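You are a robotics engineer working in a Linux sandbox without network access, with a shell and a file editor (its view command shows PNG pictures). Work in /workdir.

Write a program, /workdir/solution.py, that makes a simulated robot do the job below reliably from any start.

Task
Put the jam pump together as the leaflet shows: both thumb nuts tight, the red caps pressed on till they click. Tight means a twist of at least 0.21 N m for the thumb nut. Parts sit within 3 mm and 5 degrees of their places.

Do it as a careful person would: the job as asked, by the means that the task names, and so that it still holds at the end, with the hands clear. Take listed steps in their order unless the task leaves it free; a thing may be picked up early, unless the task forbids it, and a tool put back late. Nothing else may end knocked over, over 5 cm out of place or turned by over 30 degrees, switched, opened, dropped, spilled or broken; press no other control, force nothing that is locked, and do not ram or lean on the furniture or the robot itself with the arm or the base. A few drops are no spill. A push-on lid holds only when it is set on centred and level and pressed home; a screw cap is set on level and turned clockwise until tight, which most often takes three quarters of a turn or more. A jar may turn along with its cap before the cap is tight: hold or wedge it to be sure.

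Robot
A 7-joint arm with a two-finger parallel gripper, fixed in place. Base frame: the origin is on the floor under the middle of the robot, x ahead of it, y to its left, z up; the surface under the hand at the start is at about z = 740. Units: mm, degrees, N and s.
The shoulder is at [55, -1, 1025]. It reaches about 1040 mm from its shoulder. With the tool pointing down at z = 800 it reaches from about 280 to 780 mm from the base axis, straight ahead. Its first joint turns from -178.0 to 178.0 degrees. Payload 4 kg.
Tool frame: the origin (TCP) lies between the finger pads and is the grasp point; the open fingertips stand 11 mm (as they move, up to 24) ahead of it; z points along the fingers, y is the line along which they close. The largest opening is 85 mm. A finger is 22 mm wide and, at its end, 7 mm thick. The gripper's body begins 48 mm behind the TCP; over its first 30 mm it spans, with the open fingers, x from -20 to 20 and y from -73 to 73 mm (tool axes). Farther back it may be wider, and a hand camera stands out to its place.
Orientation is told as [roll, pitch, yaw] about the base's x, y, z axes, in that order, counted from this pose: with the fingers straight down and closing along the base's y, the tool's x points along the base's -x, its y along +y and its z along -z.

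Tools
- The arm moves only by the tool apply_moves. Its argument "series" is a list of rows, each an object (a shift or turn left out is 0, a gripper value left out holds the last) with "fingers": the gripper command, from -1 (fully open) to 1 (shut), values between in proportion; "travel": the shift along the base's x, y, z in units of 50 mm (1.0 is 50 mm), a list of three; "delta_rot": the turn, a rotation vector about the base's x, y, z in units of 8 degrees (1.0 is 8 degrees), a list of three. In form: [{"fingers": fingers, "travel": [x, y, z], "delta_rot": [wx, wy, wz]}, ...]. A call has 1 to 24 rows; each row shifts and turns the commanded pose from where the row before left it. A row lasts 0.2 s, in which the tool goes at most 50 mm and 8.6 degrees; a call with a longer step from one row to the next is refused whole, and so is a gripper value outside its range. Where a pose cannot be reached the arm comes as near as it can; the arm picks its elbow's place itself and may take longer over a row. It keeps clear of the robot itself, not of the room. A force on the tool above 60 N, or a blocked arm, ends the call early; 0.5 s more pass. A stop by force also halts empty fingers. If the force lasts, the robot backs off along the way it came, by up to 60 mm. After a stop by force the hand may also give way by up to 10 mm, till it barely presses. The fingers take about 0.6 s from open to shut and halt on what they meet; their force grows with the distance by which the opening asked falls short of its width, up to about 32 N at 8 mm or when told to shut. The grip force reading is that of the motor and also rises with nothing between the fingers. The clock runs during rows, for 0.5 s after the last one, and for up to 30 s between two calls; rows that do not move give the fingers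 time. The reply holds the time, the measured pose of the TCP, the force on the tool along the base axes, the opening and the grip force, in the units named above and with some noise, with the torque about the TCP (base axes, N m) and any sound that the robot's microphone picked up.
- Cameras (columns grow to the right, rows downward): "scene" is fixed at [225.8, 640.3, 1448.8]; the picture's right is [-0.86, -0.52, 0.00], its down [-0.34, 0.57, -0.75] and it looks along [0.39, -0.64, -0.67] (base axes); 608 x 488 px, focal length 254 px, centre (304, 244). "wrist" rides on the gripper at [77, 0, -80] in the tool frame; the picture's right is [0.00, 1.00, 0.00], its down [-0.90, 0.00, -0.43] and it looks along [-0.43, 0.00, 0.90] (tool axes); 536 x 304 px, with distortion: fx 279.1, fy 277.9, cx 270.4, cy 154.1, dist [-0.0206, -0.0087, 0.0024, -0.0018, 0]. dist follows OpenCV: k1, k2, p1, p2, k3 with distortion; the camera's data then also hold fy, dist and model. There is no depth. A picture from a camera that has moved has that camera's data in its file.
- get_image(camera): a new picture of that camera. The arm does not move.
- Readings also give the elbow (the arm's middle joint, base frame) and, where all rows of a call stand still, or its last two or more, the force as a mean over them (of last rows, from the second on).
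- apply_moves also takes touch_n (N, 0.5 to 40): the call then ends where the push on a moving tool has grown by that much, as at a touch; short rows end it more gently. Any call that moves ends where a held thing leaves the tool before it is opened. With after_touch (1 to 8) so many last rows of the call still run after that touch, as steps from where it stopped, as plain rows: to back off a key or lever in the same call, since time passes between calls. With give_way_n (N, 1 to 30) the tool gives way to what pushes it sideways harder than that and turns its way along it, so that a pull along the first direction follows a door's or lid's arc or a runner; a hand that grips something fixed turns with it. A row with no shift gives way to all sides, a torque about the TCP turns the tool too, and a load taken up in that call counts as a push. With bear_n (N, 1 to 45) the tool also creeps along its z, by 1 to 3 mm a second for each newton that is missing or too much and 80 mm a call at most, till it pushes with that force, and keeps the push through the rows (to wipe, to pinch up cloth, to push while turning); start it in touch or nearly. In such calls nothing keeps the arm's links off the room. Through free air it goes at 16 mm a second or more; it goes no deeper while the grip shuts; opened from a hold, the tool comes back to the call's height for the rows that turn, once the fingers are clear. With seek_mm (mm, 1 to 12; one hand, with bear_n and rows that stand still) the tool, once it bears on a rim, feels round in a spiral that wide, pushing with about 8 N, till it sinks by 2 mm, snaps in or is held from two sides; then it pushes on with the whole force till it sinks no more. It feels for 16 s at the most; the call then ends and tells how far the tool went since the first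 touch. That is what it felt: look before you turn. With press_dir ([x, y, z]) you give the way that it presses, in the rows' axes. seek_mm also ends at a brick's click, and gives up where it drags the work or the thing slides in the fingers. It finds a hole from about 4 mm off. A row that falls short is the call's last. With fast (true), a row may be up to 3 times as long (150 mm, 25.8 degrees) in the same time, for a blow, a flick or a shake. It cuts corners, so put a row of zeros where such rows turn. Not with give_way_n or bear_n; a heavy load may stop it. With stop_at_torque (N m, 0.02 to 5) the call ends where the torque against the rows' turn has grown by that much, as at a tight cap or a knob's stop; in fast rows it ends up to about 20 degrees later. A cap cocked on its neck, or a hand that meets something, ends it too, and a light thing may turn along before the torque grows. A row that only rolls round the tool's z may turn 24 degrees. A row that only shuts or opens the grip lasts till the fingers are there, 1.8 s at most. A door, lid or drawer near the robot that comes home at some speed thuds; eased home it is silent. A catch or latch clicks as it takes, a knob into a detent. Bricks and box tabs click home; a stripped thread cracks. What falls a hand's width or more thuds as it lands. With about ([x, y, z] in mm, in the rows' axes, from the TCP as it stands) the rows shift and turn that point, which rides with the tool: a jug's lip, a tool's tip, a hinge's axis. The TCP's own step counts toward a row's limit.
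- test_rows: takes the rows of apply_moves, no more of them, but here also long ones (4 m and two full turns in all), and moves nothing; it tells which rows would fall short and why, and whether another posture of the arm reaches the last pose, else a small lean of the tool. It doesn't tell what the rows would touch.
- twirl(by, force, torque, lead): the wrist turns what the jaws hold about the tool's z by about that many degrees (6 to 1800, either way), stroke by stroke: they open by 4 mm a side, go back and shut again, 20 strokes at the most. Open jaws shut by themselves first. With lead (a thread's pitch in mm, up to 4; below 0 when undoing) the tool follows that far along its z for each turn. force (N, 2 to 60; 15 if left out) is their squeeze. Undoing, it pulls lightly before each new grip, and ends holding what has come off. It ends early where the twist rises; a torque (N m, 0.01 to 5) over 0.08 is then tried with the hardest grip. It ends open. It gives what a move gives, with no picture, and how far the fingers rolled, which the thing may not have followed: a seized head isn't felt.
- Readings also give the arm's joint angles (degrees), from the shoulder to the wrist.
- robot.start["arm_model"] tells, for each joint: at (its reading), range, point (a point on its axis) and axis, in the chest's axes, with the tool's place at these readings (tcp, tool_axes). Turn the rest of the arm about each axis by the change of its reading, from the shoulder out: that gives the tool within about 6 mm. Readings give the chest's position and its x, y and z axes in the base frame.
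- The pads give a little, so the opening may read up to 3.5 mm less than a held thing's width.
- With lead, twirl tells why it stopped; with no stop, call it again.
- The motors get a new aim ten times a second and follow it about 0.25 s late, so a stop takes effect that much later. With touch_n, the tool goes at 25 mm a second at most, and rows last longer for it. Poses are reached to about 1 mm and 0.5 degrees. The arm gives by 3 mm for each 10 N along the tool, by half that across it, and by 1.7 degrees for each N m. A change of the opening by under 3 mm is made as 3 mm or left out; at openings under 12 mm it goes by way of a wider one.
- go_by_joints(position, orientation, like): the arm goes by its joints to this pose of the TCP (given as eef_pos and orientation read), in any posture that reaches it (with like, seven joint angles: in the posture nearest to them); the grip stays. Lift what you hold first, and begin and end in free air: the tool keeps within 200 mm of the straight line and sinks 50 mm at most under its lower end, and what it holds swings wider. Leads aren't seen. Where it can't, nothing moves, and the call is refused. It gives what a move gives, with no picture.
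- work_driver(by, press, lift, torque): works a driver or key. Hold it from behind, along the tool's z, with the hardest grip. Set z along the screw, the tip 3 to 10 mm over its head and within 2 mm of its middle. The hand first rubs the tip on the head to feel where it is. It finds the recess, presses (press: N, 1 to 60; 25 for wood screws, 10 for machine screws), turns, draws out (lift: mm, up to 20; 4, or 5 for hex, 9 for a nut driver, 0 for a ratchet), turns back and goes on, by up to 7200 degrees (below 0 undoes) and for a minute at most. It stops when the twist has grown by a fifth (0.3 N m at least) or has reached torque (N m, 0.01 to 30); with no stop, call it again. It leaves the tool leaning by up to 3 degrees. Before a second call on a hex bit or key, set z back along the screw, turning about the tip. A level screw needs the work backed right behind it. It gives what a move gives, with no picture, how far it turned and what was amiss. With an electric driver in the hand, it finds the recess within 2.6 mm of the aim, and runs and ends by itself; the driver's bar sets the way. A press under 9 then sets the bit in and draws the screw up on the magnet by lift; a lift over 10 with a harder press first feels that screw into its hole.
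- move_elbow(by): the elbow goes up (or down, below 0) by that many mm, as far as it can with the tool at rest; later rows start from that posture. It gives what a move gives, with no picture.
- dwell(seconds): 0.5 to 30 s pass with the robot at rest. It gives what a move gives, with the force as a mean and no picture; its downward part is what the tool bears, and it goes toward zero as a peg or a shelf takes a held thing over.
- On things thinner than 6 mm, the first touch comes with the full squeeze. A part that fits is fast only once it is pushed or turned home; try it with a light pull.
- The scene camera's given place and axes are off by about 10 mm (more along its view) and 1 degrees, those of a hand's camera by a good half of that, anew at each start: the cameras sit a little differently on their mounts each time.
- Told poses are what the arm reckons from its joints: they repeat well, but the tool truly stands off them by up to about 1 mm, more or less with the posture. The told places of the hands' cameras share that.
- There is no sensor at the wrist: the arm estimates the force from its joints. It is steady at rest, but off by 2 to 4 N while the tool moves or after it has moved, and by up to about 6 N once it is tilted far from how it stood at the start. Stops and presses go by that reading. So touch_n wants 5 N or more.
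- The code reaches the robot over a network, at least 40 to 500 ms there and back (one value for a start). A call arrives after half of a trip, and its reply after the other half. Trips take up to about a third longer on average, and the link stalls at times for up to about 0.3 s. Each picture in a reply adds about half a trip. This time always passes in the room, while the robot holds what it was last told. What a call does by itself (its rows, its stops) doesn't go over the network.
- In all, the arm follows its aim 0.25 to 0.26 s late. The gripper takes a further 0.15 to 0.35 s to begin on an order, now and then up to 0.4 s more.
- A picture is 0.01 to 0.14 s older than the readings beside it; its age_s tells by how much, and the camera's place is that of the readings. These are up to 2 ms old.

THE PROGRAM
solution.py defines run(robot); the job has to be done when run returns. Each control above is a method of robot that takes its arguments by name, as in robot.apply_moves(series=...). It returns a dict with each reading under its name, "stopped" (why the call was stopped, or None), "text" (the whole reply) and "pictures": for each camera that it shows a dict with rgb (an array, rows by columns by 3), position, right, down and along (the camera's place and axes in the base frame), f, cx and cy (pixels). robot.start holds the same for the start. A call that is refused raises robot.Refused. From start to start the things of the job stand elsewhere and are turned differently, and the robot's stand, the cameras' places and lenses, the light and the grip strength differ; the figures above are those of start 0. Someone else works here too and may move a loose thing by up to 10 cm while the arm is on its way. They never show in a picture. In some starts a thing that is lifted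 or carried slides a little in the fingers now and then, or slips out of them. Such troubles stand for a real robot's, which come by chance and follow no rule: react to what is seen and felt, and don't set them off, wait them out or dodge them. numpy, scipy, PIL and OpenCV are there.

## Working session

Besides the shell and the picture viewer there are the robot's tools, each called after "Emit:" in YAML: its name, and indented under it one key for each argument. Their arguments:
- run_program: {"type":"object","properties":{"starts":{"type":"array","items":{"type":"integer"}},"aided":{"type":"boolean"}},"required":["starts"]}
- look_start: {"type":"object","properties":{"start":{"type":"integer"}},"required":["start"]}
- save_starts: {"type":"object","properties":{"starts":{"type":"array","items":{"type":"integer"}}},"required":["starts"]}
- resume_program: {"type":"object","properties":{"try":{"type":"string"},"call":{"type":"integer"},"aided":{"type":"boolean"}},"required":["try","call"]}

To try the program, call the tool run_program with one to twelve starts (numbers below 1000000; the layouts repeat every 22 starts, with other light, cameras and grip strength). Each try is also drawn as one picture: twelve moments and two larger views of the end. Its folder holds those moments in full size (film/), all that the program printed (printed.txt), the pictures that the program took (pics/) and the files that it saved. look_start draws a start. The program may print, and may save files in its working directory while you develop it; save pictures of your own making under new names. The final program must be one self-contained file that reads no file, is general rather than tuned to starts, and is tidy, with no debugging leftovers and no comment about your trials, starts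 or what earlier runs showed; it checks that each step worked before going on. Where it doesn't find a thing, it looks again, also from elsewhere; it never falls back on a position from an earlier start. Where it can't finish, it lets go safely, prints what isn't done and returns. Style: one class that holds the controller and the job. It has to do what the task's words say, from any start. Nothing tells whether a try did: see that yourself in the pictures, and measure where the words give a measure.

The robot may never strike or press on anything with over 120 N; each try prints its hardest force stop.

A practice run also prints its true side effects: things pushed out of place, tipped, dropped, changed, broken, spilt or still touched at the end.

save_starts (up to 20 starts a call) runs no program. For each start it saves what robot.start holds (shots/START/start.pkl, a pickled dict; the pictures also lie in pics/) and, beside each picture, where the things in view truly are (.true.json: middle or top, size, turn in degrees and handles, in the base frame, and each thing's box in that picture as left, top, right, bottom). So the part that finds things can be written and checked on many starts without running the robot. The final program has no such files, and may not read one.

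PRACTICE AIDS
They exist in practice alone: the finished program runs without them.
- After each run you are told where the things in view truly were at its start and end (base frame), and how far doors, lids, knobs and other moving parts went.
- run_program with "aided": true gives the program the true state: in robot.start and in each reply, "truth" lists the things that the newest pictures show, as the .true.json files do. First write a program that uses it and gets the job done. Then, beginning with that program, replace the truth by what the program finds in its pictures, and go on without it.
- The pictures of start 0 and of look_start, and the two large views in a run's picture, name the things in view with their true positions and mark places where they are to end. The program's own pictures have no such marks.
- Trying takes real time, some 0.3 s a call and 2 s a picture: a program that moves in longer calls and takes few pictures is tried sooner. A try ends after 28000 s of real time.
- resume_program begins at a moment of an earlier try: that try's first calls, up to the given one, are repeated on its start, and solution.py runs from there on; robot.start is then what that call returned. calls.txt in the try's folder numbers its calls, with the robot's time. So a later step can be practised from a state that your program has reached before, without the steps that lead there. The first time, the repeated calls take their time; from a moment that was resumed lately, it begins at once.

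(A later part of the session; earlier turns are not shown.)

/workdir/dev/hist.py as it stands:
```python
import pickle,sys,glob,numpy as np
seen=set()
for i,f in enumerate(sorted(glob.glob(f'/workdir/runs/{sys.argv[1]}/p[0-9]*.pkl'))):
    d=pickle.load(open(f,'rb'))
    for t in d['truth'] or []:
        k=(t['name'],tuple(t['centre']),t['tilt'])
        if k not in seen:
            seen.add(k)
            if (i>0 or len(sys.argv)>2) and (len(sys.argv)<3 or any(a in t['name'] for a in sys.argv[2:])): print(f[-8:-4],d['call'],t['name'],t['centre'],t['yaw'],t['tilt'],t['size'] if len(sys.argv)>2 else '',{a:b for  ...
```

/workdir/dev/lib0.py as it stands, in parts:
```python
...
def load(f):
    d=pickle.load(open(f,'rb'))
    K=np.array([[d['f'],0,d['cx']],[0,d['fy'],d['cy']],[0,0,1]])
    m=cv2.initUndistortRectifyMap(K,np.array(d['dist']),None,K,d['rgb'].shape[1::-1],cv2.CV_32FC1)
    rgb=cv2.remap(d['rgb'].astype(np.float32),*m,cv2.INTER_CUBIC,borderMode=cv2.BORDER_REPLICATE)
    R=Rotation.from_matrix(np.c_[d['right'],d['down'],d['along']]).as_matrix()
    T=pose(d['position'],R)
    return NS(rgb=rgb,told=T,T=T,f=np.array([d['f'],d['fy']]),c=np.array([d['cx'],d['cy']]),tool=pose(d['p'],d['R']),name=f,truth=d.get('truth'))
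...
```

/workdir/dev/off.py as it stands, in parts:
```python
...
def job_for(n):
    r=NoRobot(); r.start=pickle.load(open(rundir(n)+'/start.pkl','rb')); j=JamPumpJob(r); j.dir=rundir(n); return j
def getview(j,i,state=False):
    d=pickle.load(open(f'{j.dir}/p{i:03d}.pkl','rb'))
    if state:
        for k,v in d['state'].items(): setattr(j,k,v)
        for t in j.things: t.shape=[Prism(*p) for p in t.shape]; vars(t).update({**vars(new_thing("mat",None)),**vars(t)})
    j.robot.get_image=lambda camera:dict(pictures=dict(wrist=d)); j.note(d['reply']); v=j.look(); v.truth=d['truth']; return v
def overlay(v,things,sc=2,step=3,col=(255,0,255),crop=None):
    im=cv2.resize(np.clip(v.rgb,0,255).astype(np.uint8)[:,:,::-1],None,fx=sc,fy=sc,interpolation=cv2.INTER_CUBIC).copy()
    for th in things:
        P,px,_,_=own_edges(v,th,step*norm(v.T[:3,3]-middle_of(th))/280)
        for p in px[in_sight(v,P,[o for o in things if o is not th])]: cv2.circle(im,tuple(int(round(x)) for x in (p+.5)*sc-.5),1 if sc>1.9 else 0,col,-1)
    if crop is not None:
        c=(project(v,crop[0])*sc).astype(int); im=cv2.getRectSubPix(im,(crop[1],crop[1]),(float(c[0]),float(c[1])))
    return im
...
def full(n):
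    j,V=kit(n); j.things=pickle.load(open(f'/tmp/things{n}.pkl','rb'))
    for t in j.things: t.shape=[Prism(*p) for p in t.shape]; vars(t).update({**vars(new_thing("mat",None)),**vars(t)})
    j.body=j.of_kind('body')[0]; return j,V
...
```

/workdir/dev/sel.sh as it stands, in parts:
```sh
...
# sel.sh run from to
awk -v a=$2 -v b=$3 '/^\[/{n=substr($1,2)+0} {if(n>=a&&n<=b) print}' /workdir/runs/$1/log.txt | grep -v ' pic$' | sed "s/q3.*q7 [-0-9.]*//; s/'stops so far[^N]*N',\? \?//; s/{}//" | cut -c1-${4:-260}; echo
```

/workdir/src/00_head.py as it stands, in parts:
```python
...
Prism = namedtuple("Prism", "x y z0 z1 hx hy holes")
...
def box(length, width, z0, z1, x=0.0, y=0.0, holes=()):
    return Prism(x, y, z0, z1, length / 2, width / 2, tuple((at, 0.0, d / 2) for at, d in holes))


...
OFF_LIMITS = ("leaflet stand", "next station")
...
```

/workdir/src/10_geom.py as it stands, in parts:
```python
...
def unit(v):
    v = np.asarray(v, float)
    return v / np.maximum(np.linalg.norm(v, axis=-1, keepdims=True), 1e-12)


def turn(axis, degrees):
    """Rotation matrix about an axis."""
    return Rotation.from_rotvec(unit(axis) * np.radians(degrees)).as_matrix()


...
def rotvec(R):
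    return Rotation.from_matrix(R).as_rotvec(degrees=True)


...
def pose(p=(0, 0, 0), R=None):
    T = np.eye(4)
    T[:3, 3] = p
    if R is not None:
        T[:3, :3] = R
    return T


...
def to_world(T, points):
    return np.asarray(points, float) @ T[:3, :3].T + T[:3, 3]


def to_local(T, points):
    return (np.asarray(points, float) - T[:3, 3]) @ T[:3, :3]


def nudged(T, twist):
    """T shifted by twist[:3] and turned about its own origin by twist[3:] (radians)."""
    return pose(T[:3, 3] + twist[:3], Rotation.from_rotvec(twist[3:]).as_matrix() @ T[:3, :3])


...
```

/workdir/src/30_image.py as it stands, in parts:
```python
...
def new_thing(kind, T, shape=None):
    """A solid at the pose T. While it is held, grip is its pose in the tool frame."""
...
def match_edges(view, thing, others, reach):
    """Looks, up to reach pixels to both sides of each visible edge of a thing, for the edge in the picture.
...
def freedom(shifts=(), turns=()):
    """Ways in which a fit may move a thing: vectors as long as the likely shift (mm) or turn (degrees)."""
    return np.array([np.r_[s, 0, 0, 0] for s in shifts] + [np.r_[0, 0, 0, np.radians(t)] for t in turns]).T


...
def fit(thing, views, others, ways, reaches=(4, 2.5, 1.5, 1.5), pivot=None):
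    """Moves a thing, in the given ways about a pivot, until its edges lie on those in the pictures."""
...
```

View /tmp/a.png

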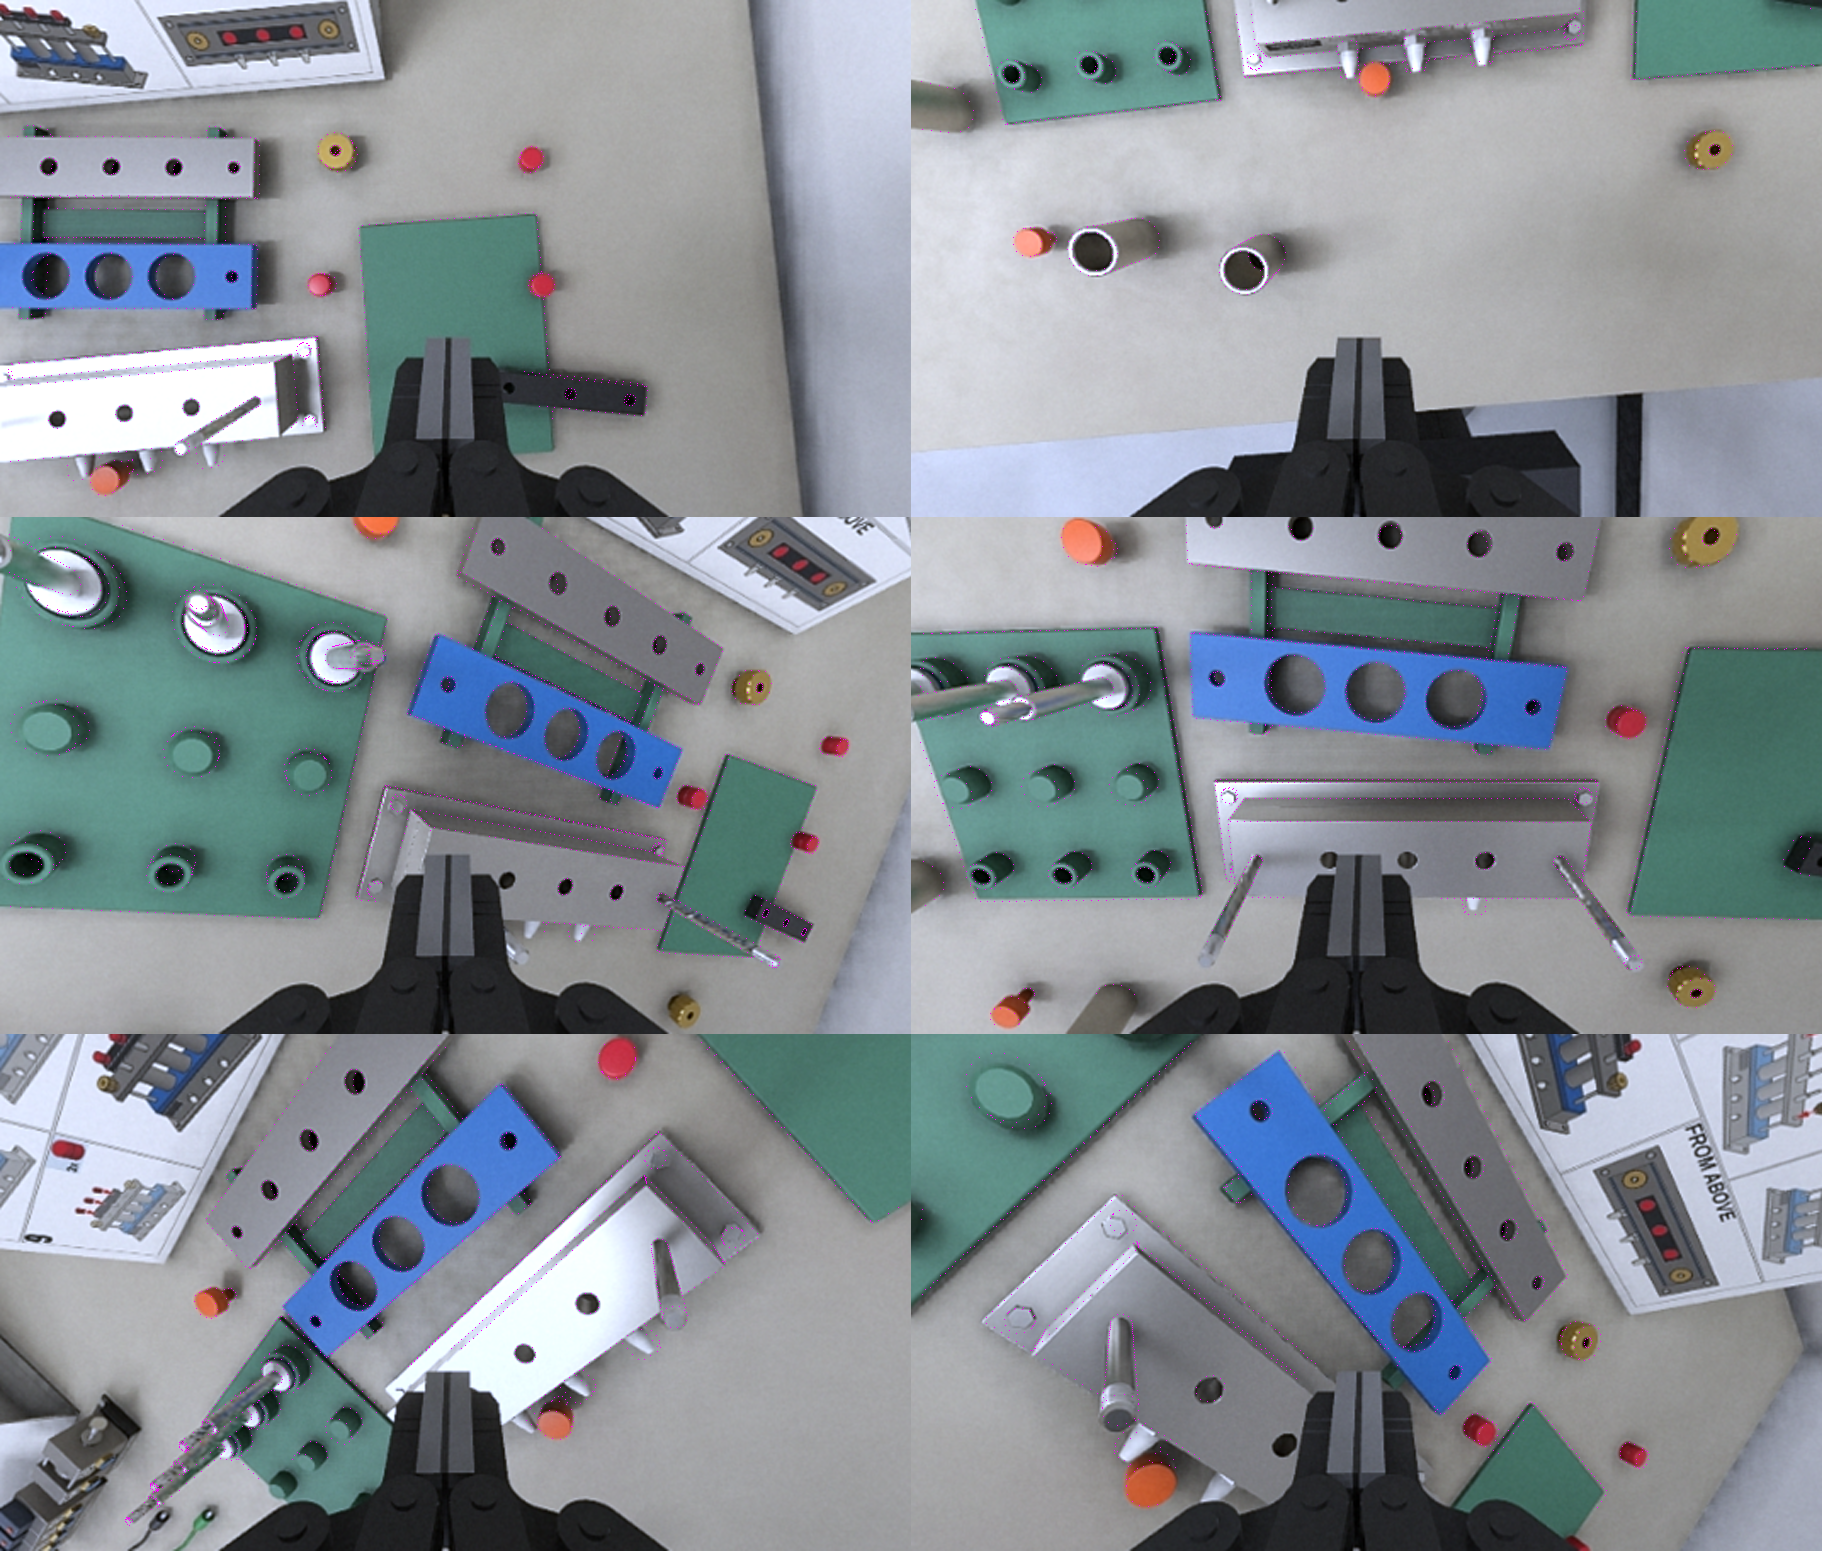

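```bash
cd /workdir && cat > /tmp/c2.py <<'E'
exec(open('/workdir/dev/off.py').read())
run=sys.argv[1]
j=job_for(run)
getview(j,10,True)
N=len(glob.glob(j.dir+'/p*.pkl'))
idx=list(range(0,12))+list(range(12,min(N,110),3))
M=j.robot.start['arm_model']; chest=np.array(j.robot.start['chest position'])
def axes(q):
    T=np.eye(4); out=[]
    for a0,p,a,qq in zip(M['at'],M['point'],M['axis'],q):
        p=np.array(p)+chest; out.append((to_world(T,p),T[:3,:3]@unit(a)))
        T=T@pose(p,turn(a,qq-a0))@pose(-p)
    return out
V=[]
for i in idx:
    v=getview(j,i); v.ax=axes(j.reply['joint angles']); v.i=i; v.f0=v.f.copy(); v.c0=v.c.copy(); v.tool=v.fingers.T.copy()
    d=pickle.load(open(f'{j.dir}/p{i:03d}.pkl','rb')); v.others=[t for t in (d['state']['things'] if i>8 else j.things) if t.kind not in('body','rack','mat') and t.kind not in OFF_LIMITS]
    for t in v.others:
        t.shape=[Prism(*p) for p in t.shape]
        if t is d['state']['held']: t.T=v.tool@t.grip
    V.append(v)
import copy
base=[copy.deepcopy(t) for t in j.things if t.kind in('body','rack','mat')]
def bundle(V,joints,intr,name):
    th=copy.deepcopy(base); mount=j.mount.copy(); dq=np.zeros(7); K=np.zeros(4)
    spread=np.r_[6,6,6,np.radians((.7,.7,.7)),1e-3,np.tile((20,20,.2),3),np.full(7,np.radians(0.15) if joints else 1e-7),np.full(4,3 if intr else 1e-6)]
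    def setv(v):
        C=np.eye(4)
        for (p,a),d in zip(v.ax,dq): C=C@pose(p,turn(a,np.degrees(d)))@pose(-p)
        v.T=C@v.tool@mount; v.f=v.f0+K[:2]; v.c=v.c0+K[2:]
    for reach in (3,2,2,1.5,1.5):
        S,P=np.diag(spread**-2.),np.zeros(len(spread)); P[16:23]=-dq/spread[16:23]**2; ss=0;sw=0
        for v in V:
            setv(v)
            for i,t in enumerate(th):
                pts,off,w,g=match_edges(v,t,th+v.others,reach)
                if not len(pts): continue
                J=np.zeros((len(pts),len(spread))); own=g@v.T[:3,:3]; q=to_local(v.T,pts)
                J[:,:7]=np.c_[-own,-np.cross(q,own),g[:,2]]
                J[:,7+3*i:10+3*i]=np.c_[g[:,:2],np.cross(pts-t.T[:3,3],g)[:,2]]
                for k,(p,a) in enumerate(v.ax): J[:,16+k]=-(np.cross(a,pts-p)*g).sum(1)
                n=own[:,:2]*q[:,2:]/v.f
                J[:,23:25]=n*q[:,:2]/q[:,2:]; J[:,25:]=n
                S+=J.T@(J*w[:,None]); P+=J.T@(w*off); ss+=(w*off**2).sum(); sw+=w.sum()
        st=np.linalg.solve(S,P); mount=mount@nudged(np.eye(4),st[:6]); dq+=st[16:23]; K+=st[23:]
        for t,(x,y,s) in zip(th,st[7:16].reshape(-1,3)): t.T=nudged(t.T,np.array([x,y,st[6],0,0,s]))
    D=inv(j.told_mount)@mount
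    print(name,'rms %.3f w %d'%(np.sqrt(ss/sw),sw),D[:3,3],rotvec(D[:3,:3]),'dq',np.degrees(dq),'K',K,'body',th[0].T[:3,3])
bundle(V[:9],0,0,'9  ');bundle(V[:9],1,0,'9 j');bundle(V[:9],0,1,'9 k')
bundle(V,0,0,'all  ');bundle(V,1,0,'all j');bundle(V,0,1,'all k');bundle(V,1,1,'alljk')
E
(python3 /tmp/c2.py 014_start2 > /tmp/o2 &  python3 /tmp/c2.py 014_start0 > /tmp/o0; wait; cat /tmp/o2 /tmp/o0)
```

```text
9   rms 0.429 w 3739 [ 2.62 -0.49 -2.88] [-0.    0.1   0.48] dq [ 0. -0.  0. -0. -0.  0. -0.] K [ 0. -0. -0. -0.] body [573.92   0.39 739.36]
9 j rms 0.416 w 3847 [ 2.58 -1.55 -1.96] [-0.06  0.18  0.36] dq [ 0.   -0.03  0.05 -0.15 -0.06  0.12 -0.03] K [ 0. -0. -0. -0.] body [575.03  -0.24 739.36]
9 k rms 0.423 w 3793 [ 1.97 -0.77 -2.08] [0.01 0.03 0.49] dq [-0. -0.  0. -0. -0.  0. -0.] K [-0.47 -0.9  -0.91 -0.07] body [574.16   0.44 739.36]
all   rms 0.506 w 11045 [ 3.28 -1.84 -2.75] [-0.14  0.07  0.41] dq [ 0. -0.  0. -0. -0.  0. -0.] K [-0. -0. -0.  0.] body [574.19  -0.02 739.36]
all j rms 0.492 w 11610 [ 2.98 -2.19 -2.13] [-0.15  0.22  0.25] dq [-0.   -0.04  0.01 -0.03 -0.11  0.01 -0.06] K [-0. -0. -0.  0.] body [574.85   0.17 739.36]
all k rms 0.503 w 11080 [ 3.23 -1.75 -2.27] [-0.33  0.04  0.41] dq [ 0. -0.  0. -0. -0.  0. -0.] K [-0.67 -0.7  -0.22  1.12] body [574.2   -0.01 739.36]
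alljk rms 0.488 w 11678 [ 2.86 -2.11 -1.35] [-0.31  0.18  0.25] dq [-0.   -0.04  0.03 -0.03 -0.11 -0.   -0.06] K [-1.03 -0.84 -0.4   0.9 ] body [574.91   0.01 739.36]
9   rms 0.399 w 3473 [  4.01  -0.53 -11.38] [-0.34 -0.1   0.06] dq [-0. -0.  0. -0. -0. -0.  0.] K [ 0. -0. -0.  0.] body [ 406.94 -406.42  739.86]
9 j rms 0.396 w 3504 [  4.05  -1.22 -10.95] [-0.42 -0.11  0.05] dq [ 0.   -0.08  0.05 -0.01 -0.01 -0.01  0.  ] K [ 0. -0. -0.  0.] body [ 406.92 -407.15  739.86]
9 k rms 0.398 w 3482 [  3.74  -0.42 -11.29] [-0.42 -0.12  0.06] dq [-0. -0.  0. -0.  0. -0.  0.] K [ 0.05 -0.29 -0.33  0.59] body [ 407.   -406.48  739.86]
all   rms 0.469 w 9547 [  4.26  -0.59 -11.06] [-0.38 -0.12  0.03] dq [-0.  0.  0.  0.  0. -0. -0.] K [-0. -0.  0.  0.] body [ 406.82 -406.29  739.86]
all j rms 0.466 w 9626 [  4.31  -0.67 -10.99] [-0.41 -0.13  0.05] dq [-0.   -0.02  0.01  0.02  0.01 -0.05  0.  ] K [-0. -0.  0.  0.] body [ 406.83 -406.5   739.86]
all k rms 0.462 w 9672 [  4.14  -0.61 -10.33] [-0.42 -0.1   0.03] dq [-0.  0.  0. -0.  0. -0. -0.] K [-1.01 -1.    0.01  0.23] body [ 406.87 -406.3   739.86]
alljk rms 0.456 w 9826 [  4.17  -0.78 -10.05] [-0.44 -0.15  0.05] dq [-0.   -0.04  0.02  0.03  0.01 -0.06  0.01] K [-1.19 -1.13 -0.19  0.12] body [ 406.95 -406.62  739.86]
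```

```bash
cd /workdir && awk '/ATTEMPT clamp/{f=1} /ATTEMPT yoke/{f=0} f' runs/014_start2/log.txt | grep -v ' \. apply\| \. pic\|search\|go_by' | sed "s/q3.*q7 [-0-9.]*//; s/'force.*25}//; s/np.float64//; s/  */ /g; s/ F \[.*gap//" | cut -c1-150
```

```text
[462 906s p160] ATTEMPT clamp plate
[466 914s p162] INSPECT True clamp p [766.52 12.82 758.36] ax0.0 h84.6 q0.44L ERR [-0.48 0.82 -0.64] tilt 0 yaw -95.0
[466 914s p162] PLAN clamp plate 0s cost 1.0 grip [-0. 0. 18.24] pitch 0 drop 1 span 48 q [ 1. 72. 0. 31. -0. 77. 84.]
[468 920s p163] SEEN 0.01 ERR [-0.48 0.82 -0.64] tilt 0 yaw -95.0 [-1.9, 70.5, -12.5, 28.6, 11.7, 81.3, 80.4]
[472 926s p164] GRIP 0 d [-3.94 -1.03 -0.02] rot [-0. -0. 0.] q [0.13] ERR [-1.62 -3.05 -0.64] tilt 0 yaw -95.0
[475 932s p165] GRIP 3 d [ 0.23 -0.06 -0.46] rot [-0. 0.31 -0. ] q [0.15] ERR [-0.83 -3.29 0.81] tilt 0 yaw -90.0
[481 940s p165] LEFT 38.2 of 58.0
[482 941s p165] LEFT 38.1 of 38.2
[485 944s p166] GRIP 3 d [-0.72 0.2 2.72] rot [ -0. -23.23 -0. ] q [0.01] ERR [-0.61 -5.4 -6.91] tilt 29 yaw -90.0
[492 955s p168] CHECK clamp p [573.17 0.45 860.36] ax0.0 h-90.6 q0.23L [-0.15 -0.98 0. ] ERR [-1.83 0.45 -0.64] tilt 0 yaw -90.0
[492 955s p168] ATTEMPT thumb nut
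[496 965s p170] INSPECT True thumb n [ 442.19 -228.43 752.97] ax0.7 h-0.0 q0.35f ERR [-1.81 0.57 2.97] tilt 0 yaw 177.0
[496 965s p170] PLAN thumb nut 0s cost 0.8 grip [-0. 0. 29.06] pitch 0 drop 8 span 29 q [-31. 41. -0. 106. 0. 34. -45.]
[498 968s p171] SEEN -0.3 ERR [-1.81 0.57 2.97] tilt 0 yaw 177.0 [-11.4, 38.5, 28.7, 104.9, -24.7, 43.5, -22.0]
[498 968s p171] TROUBLE the part is no longer where it was
[498 968s p171] ATTEMPT thumb nut
[502 976s p173] INSPECT True thumb n [ 442.18 -227.9 752.77] ax2.3 h0.0 q0.25f ERR [-1.82 1.1 2.77] tilt 0 yaw 177.0
[502 976s p173] PLAN thumb nut 0s cost 1.8 grip [-0. 0. 32.06] pitch 0 drop 8 span 29 q [-32. 41. -0. 104. -2. 37. 18.]
[504 980s p174] SEEN 0.01 ERR [-1.82 1.1 2.77] tilt 0 yaw 177.0 [-25.7, 36.7, 8.7, 102.5, -8.5, 43.3, 24.1]
[509 987s p175] GRIP 0 d [ 2.68 -0.2 -0.09] rot [0. 4.03 0. ] q [0.02] ERR [ 0.07 -0.28 2.78] tilt 0 yaw 177.0
[512 993s p176] GRIP 3 d [-0.89 -0.41 1.61] rot [0. 0.13 0. ] q [0.06] ERR [-0.74 -0.77 0.48] tilt 2 yaw -138.0
[524 1072s p176] . twirl 0 {'by': 1800, [574.6, 97.1, 902.1] [-0.2, -0.6, -10.0] 44.5 0.0 {'fingers rolled': 940.0, 'strokes': 6}
[525 1144s p176] . twirl 0 {'by': (1018.3999999999999), [574.6, 97.4, 900.5] [-0.9, -0.3, -10.6] 44.5 0.1 {'fingers rolled': 900.0, 'strokes': 6}
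[526 1167s p176] . twirl 0 {'by': (118.39999999999986), [574.5, 97.4, 900.4] [-1.0, 0.0, -8.5] 44.5 0.0 {'fingers rolled': 118.0, 'strokes': 2}
[530 1172s p177] CHECK thumb n [573.71 98.09 876.06] ax0.0 h-90.2 q0.25L [ 0.21 -0.79 0.7 ] ERR [-1.29 0.09 -0.94] tilt 0 yaw 66.0
[530 1172s p177] TROUBLE the arm stopped on its way: out of reach
[532 1183s p177] ATTEMPT thumb nut
[536 1190s p179] INSPECT True thumb n [573.75 98.24 877.7 ] ax5.2 h-90.2 q0.20f ERR [-1.25 0.24 0.7 ] tilt 0 yaw 66.0
[541 1233s p179] . twirl 0 {'by': (481.8602488738528), [574.6, 97.2, 899.5] [-0.2, 0.1, 88.2] 44.7 0.0 {'fingers rolled': 482.0, 'strokes': 4}
[546 1241s p181] CHECK thumb n [573.75 98.24 876.02] ax5.2 h-90.2 q-0.08f [-0.1 0.14 0.7 ] ERR [-1.25 0.24 1.02] tilt 0 yaw -55.0
[546 1241s p181] TROUBLE the part is not seen in its place
[546 1241s p181] ATTEMPT thumb nut
[550 1247s p183] INSPECT False thumb n [573.75 98.24 876.02] ax5.2 h-90.2 q0.08f ERR [-1.25 0.24 1.02] tilt 0 yaw -55.0
[560 1264s p188] INSPECT True thumb n [573.76 98. 876.31] ax4.2 h0.1 q0.17f ERR [-1.24 0. 1.31] tilt 0 yaw -55.0
[563 1270s p190] CHECK thumb n [573.29 97.93 876.31] ax4.2 h-0.6 q0.28f [ 0.81 -0.62 0.97] ERR [-1.71 -0.07 1.31] tilt 0 yaw -55.0
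[563 1270s p190] ATTEMPT thumb nut
[567 1279s p192] INSPECT True thumb n [ 763.59 -165.88 750.76] ax1.7 h0.0 q0.44f ERR [-2.41 1.12 0.76] tilt 0 yaw -19.0
[567 1279s p192] PLAN thumb nut 0s cost 1.4 grip [-2.34 0. 28.85] pitch 10 drop 8 span 29 q [-14. 66. -0. 45. -3. 60. 16.]
[569 1283s p193] SEEN 0.22 ERR [-2.41 1.12 0.76] tilt 0 yaw -19.0 [-13.6, 62.6, 3.6, 46.6, -6.7, 63.0, 17.4]
[575 1290s p194] GRIP 0 d [ 0.92 -0.48 0.16] rot [-0. 2.02 -0. ] q [0.04] ERR [-1.89 -0. 0.74] tilt 0 yaw -18.0
[578 1296s p195] GRIP 3 d [ 0.36 -0.39 0.4 ] rot [-0. 2.03 -0. ] q [0.05] ERR [-1.07 0.56 0.29] tilt 0 yaw -18.0
[589 1369s p195] . twirl 0 {'by': 1800, [574.0, -98.6, 902.2] [-0.3, 0.0, -30.1] 44.5 0.1 {'fingers rolled': 591.0, 'strokes': 7}
[590 1408s p195] . twirl 0 {'by': (1367.3999999999999), [574.3, -98.6, 902.2] [0.2, -0.2, 143.0] 44.5 0.1 {'fingers rolled': 181.0, 'strokes': 4}
[591 1420s p195] . twirl 0 {'by': (1186.3999999999999), [573.8, -98.2, 902.2] [0.3, -0.2, 140.1] 44.5 0.0 {'fingers rolled': 1.0, 'strokes': 2}
[596 1426s p197] CHECK thumb n [572.84 -97.93 880.18] ax0.0 h-90.2 q0.39L [ 0.23 -0.96 4.82] ERR [-2.16 0.07 -0.82] tilt 0 yaw -83.0
[596 1426s p197] TROUBLE the part is not seen in its place
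[596 1426s p197] ATTEMPT thumb nut
[600 1433s p199] INSPECT False thumb n [572.84 -97.93 880.18] ax0.0 h-90.2 q0.16L ERR [-2.16 0.07 -0.82] tilt 0 yaw -83.0
[610 1449s p204] INSPECT True thumb n [573.08 -97.17 881.68] ax1.0 h-0.0 q0.26f ERR [-1.92 0.83 0.68] tilt 0 yaw -83.0
[617 1472s p204] . twirl 0 {'by': (1619.1969107592436), [573.4, -98.2, 904.6] [0.0, 0.2, 136.4] 44.5 0.0 {'fingers rolled': 11.0, 'strokes': 2}
[622 1478s p206] CHECK thumb n [573.08 -97.17 881.65] ax1.0 h-0.0 q0.38f [-0.35 -0.69 6.28] ERR [-1.92 0.83 0.65] tilt 0 yaw -86.0
[622 1478s p206] TROUBLE the part is not seen in its place
[622 1478s p206] ATTEMPT thumb nut
[626 1485s p208] INSPECT True thumb n [573.06 -97.12 882.03] ax1.0 h-0.0 q0.17f ERR [-1.94 0.88 1.03] tilt 0 yaw -86.0
[631 1504s p208] . twirl 0 {'by': (1719.0088963614166), [573.4, -97.7, 903.2] [0.1, 0.0, 134.5] 44.5 0.1 {'fingers rolled': 1.0, 'strokes': 2}
[636 1511s p210] CHECK thumb n [573.06 -97.12 882.03] ax1.0 h-0.0 q0.29f [-0.6 -0.57 6.67] ERR [-1.94 0.88 1.03] tilt 0 yaw -89.0
[636 1511s p210] TROUBLE the part is not seen in its place
[636 1511s p210] ATTEMPT thumb nut
[640 1518s p212] INSPECT True thumb n [573.34 -97.38 881.83] ax2.5 h-0.0 q0.18f ERR [-1.66 0.62 0.83] tilt 0 yaw -89.0
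[645 1537s p212] . twirl 0 {'by': (1662.3440933039913), [574.5, -98.4, 903.3] [0.0, 0.0, 132.5] 44.5 0.1 {'fingers rolled': 2.0, 'strokes': 2}
[650 1544s p214] CHECK thumb n [573.34 -97.38 881.82] ax2.5 h-0.0 q0.42f [-0.09 -0.09 6.47] ERR [-1.66 0.62 0.82] tilt 0 yaw -91.0
[650 1544s p214] TROUBLE the part is not seen in its place
[650 1544s p214] ATTEMPT thumb nut
[654 1550s p216] INSPECT True thumb n [573.6 -97.47 881.94] ax3.9 h0.0 q0.17f ERR [-1.4 0.53 0.94] tilt 0 yaw -91.0
[659 1570s p216] . twirl 0 {'by': (1699.0320564352608), [573.9, -98.0, 903.3] [0.0, 0.0, 129.3] 44.5 0.1 {'fingers rolled': 2.0, 'strokes': 2}
[664 1576s p218] CHECK thumb n [573.6 -97.47 881.93] ax3.9 h0.0 q0.31f [0.07 0.41 6.59] ERR [-1.4 0.53 0.93] tilt 0 yaw -93.0
[664 1576s p218] TROUBLE the part is not seen in its place
[664 1576s p218] ATTEMPT thumb nut
[668 1583s p220] INSPECT False thumb n [573.6 -97.47 881.93] ax3.9 h0.0 q0.16f ERR [-1.4 0.53 0.93] tilt 0 yaw -93.0
[678 1602s p225] INSPECT True thumb n [573.81 -97.62 881.39] ax5.8 h0.1 q0.23f ERR [-1.19 0.38 0.39] tilt 0 yaw -93.0
[683 1624s p225] . twirl 0 {'by': (1549.3136383867406), [573.8, -98.1, 903.6] [0.1, 0.0, 125.2] 44.7 0.0 {'fingers rolled': 21.0, 'strokes': 2}
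[688 1630s p227] CHECK thumb n [573.81 -97.62 881.32] ax5.8 h0.1 q0.17f [0.02 1.02 6.01] ERR [-1.19 0.38 0.32] tilt 0 yaw -96.0
[688 1630s p227] TROUBLE the part is not seen in its place
[688 1630s p227] ATTEMPT thumb nut
[692 1637s p229] INSPECT True thumb n [573.44 -99.99 876.6 ] ax3.2 h0.0 q0.19f ERR [-1.56 -1.99 -4.4 ] tilt 0 yaw -96.0
[695 1643s p231] CHECK thumb n [ 573.7 -100.09 876.6 ] ax3.2 h-0.9 q0.22f [2.68 0.37 1.25] ERR [-1.3 -2.09 -4.4 ] tilt 0 yaw -96.0
[701 1663s p231] . twirl 0 {'by': 1100.0, [574.3, -98.6, 900.0] [0.0, 0.0, 151.9] 44.5 0.0 {'fingers rolled': 1.0, 'strokes': 2}
[710 1687s p231] . twirl 0 {'by': 1100.0, [574.1, 97.1, 899.2] [0.6, 0.0, -163.9] 44.7 0.1 {'fingers rolled': 11.0, 'strokes': 2}
[716 1706s p231] . twirl 0 {'by': 1100.0, [575.1, -99.1, 899.6] [0.2, 0.1, 148.2] 44.5 0.0 {'fingers rolled': 2.0, 'strokes': 2}
```

```bash
cd /workdir && python3 dev/hist.py 014_start2 nut clamp | cut -c1-100 | tail -32
```

```text
p000 3 clamp plate [767.0, 12.0, 759.0] -95.0 0 [228.0, 48.0, 10.0] 
p000 3 thumb nut [766.0, -167.0, 750.0] -19.0 0 [30.0, 30.0, 20.0] 
p002 7 thumb nut [444.0, -229.0, 750.0] 177.0 0 [30.0, 30.0, 20.0] 
p164 475 clamp plate [575.0, 3.0, 929.0] -90.0 0 [228.0, 48.0, 10.0] 
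p165 485 clamp plate [575.0, 14.0, 929.0] -90.0 29 [228.0, 48.0, 10.0] 
p166 490 clamp plate [575.0, 0.0, 861.0] -90.0 0 [228.0, 48.0, 10.0] 
p174 509 thumb nut [444.0, -228.0, 750.0] 177.0 0 [30.0, 30.0, 20.0] 
p175 512 thumb nut [575.0, 99.0, 902.0] -138.0 2 [30.0, 30.0, 20.0] 
p176 529 thumb nut [575.0, 98.0, 877.0] 66.0 0 [30.0, 30.0, 20.0] 
p179 544 clamp plate [575.0, 1.0, 864.0] -90.0 2 [228.0, 48.0, 10.0] 
p179 544 thumb nut [575.0, 98.0, 875.0] -55.0 0 [30.0, 30.0, 20.0] 
p193 575 thumb nut [766.0, -165.0, 750.0] -18.0 0 [30.0, 30.0, 20.0] 
p194 578 thumb nut [574.0, -97.0, 902.0] -18.0 0 [30.0, 30.0, 20.0] 
p195 594 clamp plate [575.0, 1.0, 863.0] -90.0 2 [228.0, 48.0, 10.0] 
p195 594 thumb nut [575.0, -98.0, 881.0] -83.0 0 [30.0, 30.0, 20.0] 
p195 594 thumb nut [575.0, 98.0, 875.0] -54.0 1 [30.0, 30.0, 20.0] 
```

```bash
cd /workdir && ls runs | tr '\n' ' '; sed -n '/def run/,$p' dev/j_nut.py | cut -c1-220; for r in runs/011_* runs/012_*; do echo $r; grep -a -i "stop_at\|twirl\|dwell" $r/log.txt | sed "s/q3.*q7 [-0-9.]*//; s/  */ /g" | cut -c1-230 | head -24; done
```

```text
002_start1 004_start4 005_start5 006_start5 008_start0 008_start1 008_start10 008_start11 008_start2 008_start3 008_start4 008_start5 008_start6 008_start7 008_start8 008_start9 009_start12 009_start13 009_start14 009_start15 009_start16 009_start17 009_start18 009_start19 009_start20 009_start21 010_start5 011_start5 012_start27 013_start0 013_start3 013_start5 013_start7 014_start0 014_start10 014_start18 014_start2     def run(s):
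        s.find_station(); S=s.station
        N=lambda k,x,y,z,yaw=0: new_thing(k,pose((x,y,740+z),turn(Z,yaw)))
        s.body=N('body',574.7,-99.5,0,-90); seat=N('seat plate',667.5,-75.6,14,-89.5); clamp=N('clamp plate',755.4,-74.9,14,-90)
        pist=[N('piston',680.5,y,6) for y in (90,150,210)]
        valves=[N('check valve',449,86,0),N('check valve',767,87,0)]
        cyl=[N('cylinder',411,-41,0),N('cylinder',403,266,0),N('cylinder',481,-15,0)]
        caps=[N('rod cap',628,-459,0),N('rod cap',740,-275,0),N('rod cap',473,-92,0)]
        nuts=[N('thumb nut',417,-191,0),N('thumb nut',500,-204,0)]; yoke=N('yoke bar',486,-448,3,-133)
        valves.append(N('check valve',753,245,0))
        s.things=[new_thing('leaflet',S@pose((0,150,0),turn(X,50))),s.body,seat,clamp,yoke]+pist+valves+cyl+caps+nuts
        th=nuts[0]
        for k in range(3):
            try:
                s.pick(th,30,9,90,centre=True); s.place(th,98,126,14,180,spin=True,short=11)
                if s.gap>25: break
            except RuntimeError: pass
            s.held=None; s.look_at((430,-190,750),300)
            r=s.command('get_image',camera='wrist'); c=min([t['centre'] for t in r['truth'] if t['name']=='thumb nut'],key=lambda c:c[0]); th.T=pose((c[0],c[1],740))
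        s.move(shifted(s.aim,-Z*10),mm=3,touch_n=5)
        def nut():
            r=s.command('get_image',camera='wrist'); return [(t['centre'],t['yaw'],t['tilt']) for t in r['truth'] if t['name']=='thumb nut' and t['centre'][2]>800]
        def roll(by,lead=0,**k):
            return s.follow([s.aim@pose(Z*lead*a/360,turn(Z,a)) for a in np.linspace(0,by,int(abs(by)/23.5)+2)[1:]],**k)
        s.log('N',nut())
        roll(120,1.25,stop_at_torque=0.15); s.log('N',nut())
        for k in range(9):
            s.set_opening(40); roll(-280); s.set_opening(0)
            ok=roll(280,1.25,stop_at_torque=0.2); s.follow([],rest=3); s.log('N',ok,nut())
            if not ok: break
        s.set_opening(40); s.follow([],rest=3)
        for tq in (0.21,0.3,0.3,0.4,0.5,0.65,0.8,1.0):
            r=s.command('twirl',by=360,force=15,torque=tq,lead=1.25); s.log('N',tq,r['stopped'],r.get('heard'),nut())
        s.aim=s.tool.copy(); s.opening=s.gap; s.release(0)
runs/011_start5
runs/012_start27
[28 41s p5] . apply 6 {'stop_at_torque': 0.15} [575.2, -197.6, 905.7] [-0.1, -0.2, 64.6] F [ 1.1 -0.1 -0.2] T [-0.23, -0.14, -0.09] gap 29.2 41.7 {'stopped in row 6': 'the torque grew by the amount asked; the commanded pose is now
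[33 55s p6] . apply 12 {'stop_at_torque': 0.2} [575.5, -197.5, 904.8] [-0.1, -0.1, 64.7] F [-1.5 0.8 0.5] T [-0.17, -0.27, 0.06] gap 29.6 41.6 
[39 68s p7] . apply 12 {'stop_at_torque': 0.2} [575.3, -197.2, 903.3] [-0.1, -0.2, 64.7] F [-1.8 1.6 0.8] T [-0.29, -0.55, 0.08] gap 30.0 42.0 
[45 81s p8] . apply 12 {'stop_at_torque': 0.2} [574.5, -197.8, 903.4] [-0.1, 0.4, -155.4] F [-0.1 0.9 -0.4] T [-0.13, -0.25, 0.1] gap 29.2 41.5 {'stopped in row 7': 'the torque grew by the amount asked; the commanded pose is now t
[50 109s p9] . twirl 0 {'by': 360, 'force': 15, 'torque': 0.21, 'lead': 1.25} [574.4, -197.8, 901.9] [-0.4, -0.7, 24.7] F [-0.82 -1.13 -0.91] T [0.16, -0.41, 0.06] gap 44.4 0.1 {'fingers rolled': 360.0, 'strokes': 3}
[52 141s p10] . twirl 0 {'by': 360, 'force': 15, 'torque': 0.3, 'lead': 1.25} [575.1, -197.4, 900.9] [-0.8, -0.6, 24.8] F [ 0.4 -0.34 0.16] T [-0.03, -0.2, 0.08] gap 44.4 0.0 {'fingers rolled': 360.0, 'strokes': 3}
[54 173s p11] . twirl 0 {'by': 360, 'force': 15, 'torque': 0.3, 'lead': 1.25} [574.8, -197.5, 900.2] [-1.1, -0.1, 25.0] F [-0.55 -0.52 -0.89] T [-0.06, -0.44, 0.03] gap 44.4 0.2 {'fingers rolled': 360.0, 'strokes': 3}
[56 211s p12] . twirl 0 {'by': 360, 'force': 15, 'torque': 0.4, 'lead': 1.25} [575.1, -197.6, 899.3] [-0.2, 1.2, 122.5] F [-1.35 0.3 -0.46] T [-0.13, -0.48, 0.04] gap 44.4 0.1 {'fingers rolled': 251.0, 'strokes': 4}
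[58 223s p13] . twirl 0 {'by': 360, 'force': 15, 'torque': 0.5, 'lead': 1.25} [575.0, -197.3, 899.3] [-0.1, 1.2, 120.5] F [ 0.14 0.48 -1.81] T [-0.06, -0.28, -0.03] gap 44.4 0.1 {'fingers rolled': 1.0, 'strokes': 2}
[60 260s p14] . twirl 0 {'by': 360, 'force': 15, 'torque': 0.65, 'lead': 1.25} [575.1, -197.5, 899.7] [-0.1, 1.1, 122.6] F [-0.85 0.51 -0.32] T [-0.17, -0.31, 0.16] gap 44.4 0.1 {'fingers rolled': 360.0, 'strokes': 4}
[62 303s p15] . twirl 0 {'by': 360, 'force': 15, 'torque': 0.8, 'lead': 1.25} [574.6, -197.6, 900.1] [-0.6, 0.1, 24.2] F [-1.57 1.44 -0.85] T [-0.31, -0.36, 0.1] gap 44.0 0.1 {'fingers rolled': 260.0, 'strokes': 5}
[64 339s p16] . twirl 0 {'by': 360, 'force': 15, 'torque': 1.0, 'lead': 1.25} [575.4, -197.7, 900.0] [-0.8, 0.1, 25.9] F [-0.72 0.49 -0.28] T [-0.18, -0.23, 0.07] gap 44.8 0.1 {'fingers rolled': 360.0, 'strokes': 3}
```

```bash
cd /workdir && sed -i '$d' /tmp/c2.py && sed -i '$d' /tmp/c2.py && sed -i "s/^    print(name,'rms/    global MOUNT; MOUNT=mount\n    print(name,'rms/" /tmp/c2.py && cp /tmp/c2.py /tmp/c3.py && cat >> /tmp/c3.py <<'E'
bundle(V[:9],0,0,'9    '); m9=MOUNT
bundle(V[:9],1,0,'9   j'); m9j=MOUNT
bundle(V,1,0,'all j')
for nm,m in (('9',m9),('9j',m9j),('all',MOUNT)):
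  out=[]
  for v in V[1:9]:
    v.T=v.tool@m; gap=0.0
    pads=new_thing('pads',v.tool.copy(),[box(22,13.5,-13.5,24)])
    keep=v.fingers; v.fingers=new_thing('x',pose((0,0,-999)),[box(1,1,0,1)])
    fit(pads,[v],[],freedom((3*v.tool[:3,0],3*v.tool[:3,1])),(4,2.5,1.5,1.5)); v.fingers=keep
    out.append(to_local(v.tool,pads.T[:3,3]))
  print('   pads',nm,np.mean(out,0),np.std(out,0))
v.fingers=new_thing('x',pose((0,0,-999)),[box(1,1,0,1)])
cv2.imwrite(f'/tmp/pad_{run}.png',overlay(v,[pads],sc=4,step=4,crop=(to_world(v.tool,(11,0,8)),330)))
E
for p in "014_start2 014_start0" "014_start10 014_start18" "013_start5 013_start3" "013_start7 013_start0"; do set -- $p; python3 /tmp/c3.py $1 > /tmp/o1 & python3 /tmp/c3.py $2 > /tmp/o2; wait; echo $1; sed 's/K \[.*body/body/; s/  */ /g' /tmp/o1; echo $2; sed 's/K \[.*body/body/; s/  */ /g' /tmp/o2; done
python3 -c "
import cv2,glob,numpy as np
I=[cv2.imread(f) for f in sorted(glob.glob('/tmp/pad_*.png'))]
cv2.imwrite('/tmp/a.png',np.vstack([np.hstack(I[:4]),np.hstack(I[4:])]))"
```

```text
014_start2
9 rms 0.429 w 3739 [ 2.62 -0.49 -2.88] [-0. 0.1 0.48] dq [ 0. -0. 0. -0. -0. 0. -0.] body [573.92 0.39 739.36]
9 j rms 0.416 w 3847 [ 2.58 -1.55 -1.96] [-0.06 0.18 0.36] dq [ 0. -0.03 0.05 -0.15 -0.06 0.12 -0.03] body [575.03 -0.24 739.36]
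all j rms 0.492 w 11610 [ 2.98 -2.19 -2.13] [-0.15 0.22 0.25] dq [-0. -0.04 0.01 -0.03 -0.11 0.01 -0.06] body [574.85 0.17 739.36]
 pads 9 [-0.91 0.25 -0. ] [0.65 0.06 0. ]
 pads 9j [-1.2 0.32 0. ] [0.01 0.02 0. ]
 pads all [-0.66 0.74 0. ] [0.01 0.27 0. ]
014_start0
9 rms 0.399 w 3473 [ 4.01 -0.53 -11.38] [-0.34 -0.1 0.06] dq [-0. -0. 0. -0. -0. -0. 0.] body [ 406.94 -406.42 739.86]
9 j rms 0.396 w 3504 [ 4.05 -1.22 -10.95] [-0.42 -0.11 0.05] dq [ 0. -0.08 0.05 -0.01 -0.01 -0.01 0. ] body [ 406.92 -407.15 739.86]
all j rms 0.466 w 9626 [ 4.31 -0.67 -10.99] [-0.41 -0.13 0.05] dq [-0. -0.02 0.01 0.02 0.01 -0.05 0. ] body [ 406.83 -406.5 739.86]
 pads 9 [0.1 0.79 0. ] [0.02 0.01 0. ]
 pads 9j [ 0.94 0.88 -0. ] [0.1 0.02 0. ]
 pads all [ 0.27 0.04 -0. ] [0.03 0.53 0. ]
014_start10
9 rms 0.400 w 3623 [-4.67 -1.73 6.92] [0.68 0.71 0.38] dq [-0. -0. 0. 0. 0. 0. 0.] body [ 336.58 -477.44 739.86]
9 j rms 0.388 w 3712 [-4.62 -1.46 7.19] [0.75 0.62 0.47] dq [ 0. -0.06 0.01 0.04 0.08 0.01 0.01] body [ 336.35 -477.45 739.86]
all j rms 0.465 w 11764 [-4.79 -1.66 7.4 ] [0.72 0.67 0.42] dq [ 0. -0.05 0.06 0.04 0.02 0.04 0.01] body [ 335.95 -477.1 739.86]
 pads 9 [-0.02 0.78 0. ] [0. 0.34 0. ]
 pads 9j [-0.09 0.83 -0. ] [0. 0.02 0. ]
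 pads all [ 0.22 0.8 -0. ] [0. 0.02 0. ]
014_start18
9 rms 0.450 w 2620 [-4.63 1.66 5.91] [-0.81 -0.14 -0.73] dq [ 0. -0. 0. -0. 0. -0. 0.] body [524.85 0.71 739.56]
9 j rms 0.439 w 2657 [-4.39 1.71 6.09] [-0.83 -0.22 -0.66] dq [ 0. -0.08 0.05 0.02 0.05 -0.04 0. ] body [525.15 0.11 739.56]
all j rms 0.495 w 9244 [-4.06 1.35 6.46] [-0.88 -0.2 -0.76] dq [ 0. -0.09 0.03 0.06 0.01 -0.05 -0.01] body [524.86 0.33 739.56]
 pads 9 [-0.02 0.31 -0. ] [0.02 0.02 0. ]
 pads 9j [-0.04 0.39 0. ] [0.02 0.02 0. ]
 pads all [ 0.51 0.79 -0. ] [0.04 0.01 0. ]
013_start5
9 rms 0.400 w 3675 [-0.57 2.02 -5.21] [ 0.23 -0.08 0.31] dq [-0. -0. 0. -0. 0. -0. 0.] body [574.7 -99.6 739.26]
9 j rms 0.392 w 3742 [-0.26 2.32 -5.46] [ 0.24 -0.15 0.4 ] dq [-0. 0.03 -0.01 -0.07 0.06 -0.01 0.01] body [575.13 -99.99 739.26]
all j rms 0.450 w 11847 [-0.62 1.86 -5.29] [ 0.19 -0.09 0.38] dq [ 0. 0. 0.05 0.02 0.03 -0.02 0.05] body [ 574.45 -100.13 739.26]
 pads 9 [-0.04 -0.54 -0. ] [0.01 0.39 0. ]
 pads 9j [-0.51 -0.81 -0. ] [0.01 0.02 0. ]
 pads all [ 0.06 -0.08 0. ] [0.01 0.38 0. ]
013_start3
9 rms 0.415 w 3522 [-0.5 -1.54 -0.24] [-0.6 0.05 -0.66] dq [-0. 0. -0. -0. 0. -0. -0.] body [ 371.05 -442.17 739.86]
9 j rms 0.408 w 3548 [-0.26 -0.88 -0.61] [-0.54 -0.02 -0.59] dq [ 0. 0.02 -0.06 0.02 0.08 -0.04 -0.01] body [ 371.22 -441.84 739.86]
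all j rms 0.456 w 12811 [ 0.27 -1.26 -0.29] [-0.56 -0.06 -0.64] dq [ 0. -0.02 0.03 0.05 0.03 -0.03 0. ] body [ 370.62 -442.28 739.86]
 pads 9 [ 0.41 0.58 -0. ] [0.01 0.01 0. ]
 pads 9j [-0.53 0.6 -0. ] [0.01 0. 0. ]
 pads all [0.08 0.05 0. ] [0.01 0.1 0. ]
013_start7
9 rms 0.406 w 3732 [ -5.12 2.17 -12.2 ] [-0.46 0.54 0.06] dq [ 0. -0. -0. -0. 0. -0. 0.] body [ 477.57 -335.45 739.66]
9 j rms 0.395 w 3812 [ -4.78 1.94 -12.06] [-0.5 0.45 0.16] dq [-0. -0.03 -0.02 -0.04 0.08 -0.03 0.01] body [ 477.97 -336.14 739.66]
all j rms 0.459 w 13377 [ -4.27 2.01 -12.04] [-0.52 0.42 0.17] dq [ 0. -0.07 0.01 0.05 0.04 -0.1 0.07] body [ 477.53 -336.08 739.66]
 pads 9 [0.52 0.37 0. ] [0.02 0.02 0. ]
 pads 9j [ 0.76 0.48 -0. ] [0.02 0.02 0. ]
 pads all [0.63 0.76 0. ] [0.02 0.36 0. ]
013_start0
9 rms 0.410 w 3452 [ 4.15 -1.16 -11.23] [-0.45 -0.07 0.02] dq [ 0. -0. 0. -0. 0. -0. 0.] body [ 406.56 -406.45 739.86]
9 j rms 0.406 w 3470 [ 4.47 -0.95 -11.21] [-0.44 -0.14 0.09] dq [ 0. 0.03 0.01 -0.07 0.06 0.03 0.01] body [ 406.41 -406.91 739.86]
all j rms 0.448 w 8910 [ 4.35 -0.83 -11.4 ] [-0.43 -0.17 0.06] dq [ 0. -0.01 0.13 0.02 0.02 -0.01 0.01] body [ 405.71 -407.2 739.86]
 pads 9 [ 0.69 0.75 -0. ] [0.02 0.42 0. ]
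 pads 9j [ 0.47 -0.91 0. ] [0.02 0.01 0. ]
 pads all [0.26 0.68 0. ] [0.02 0.4 0. ]
```

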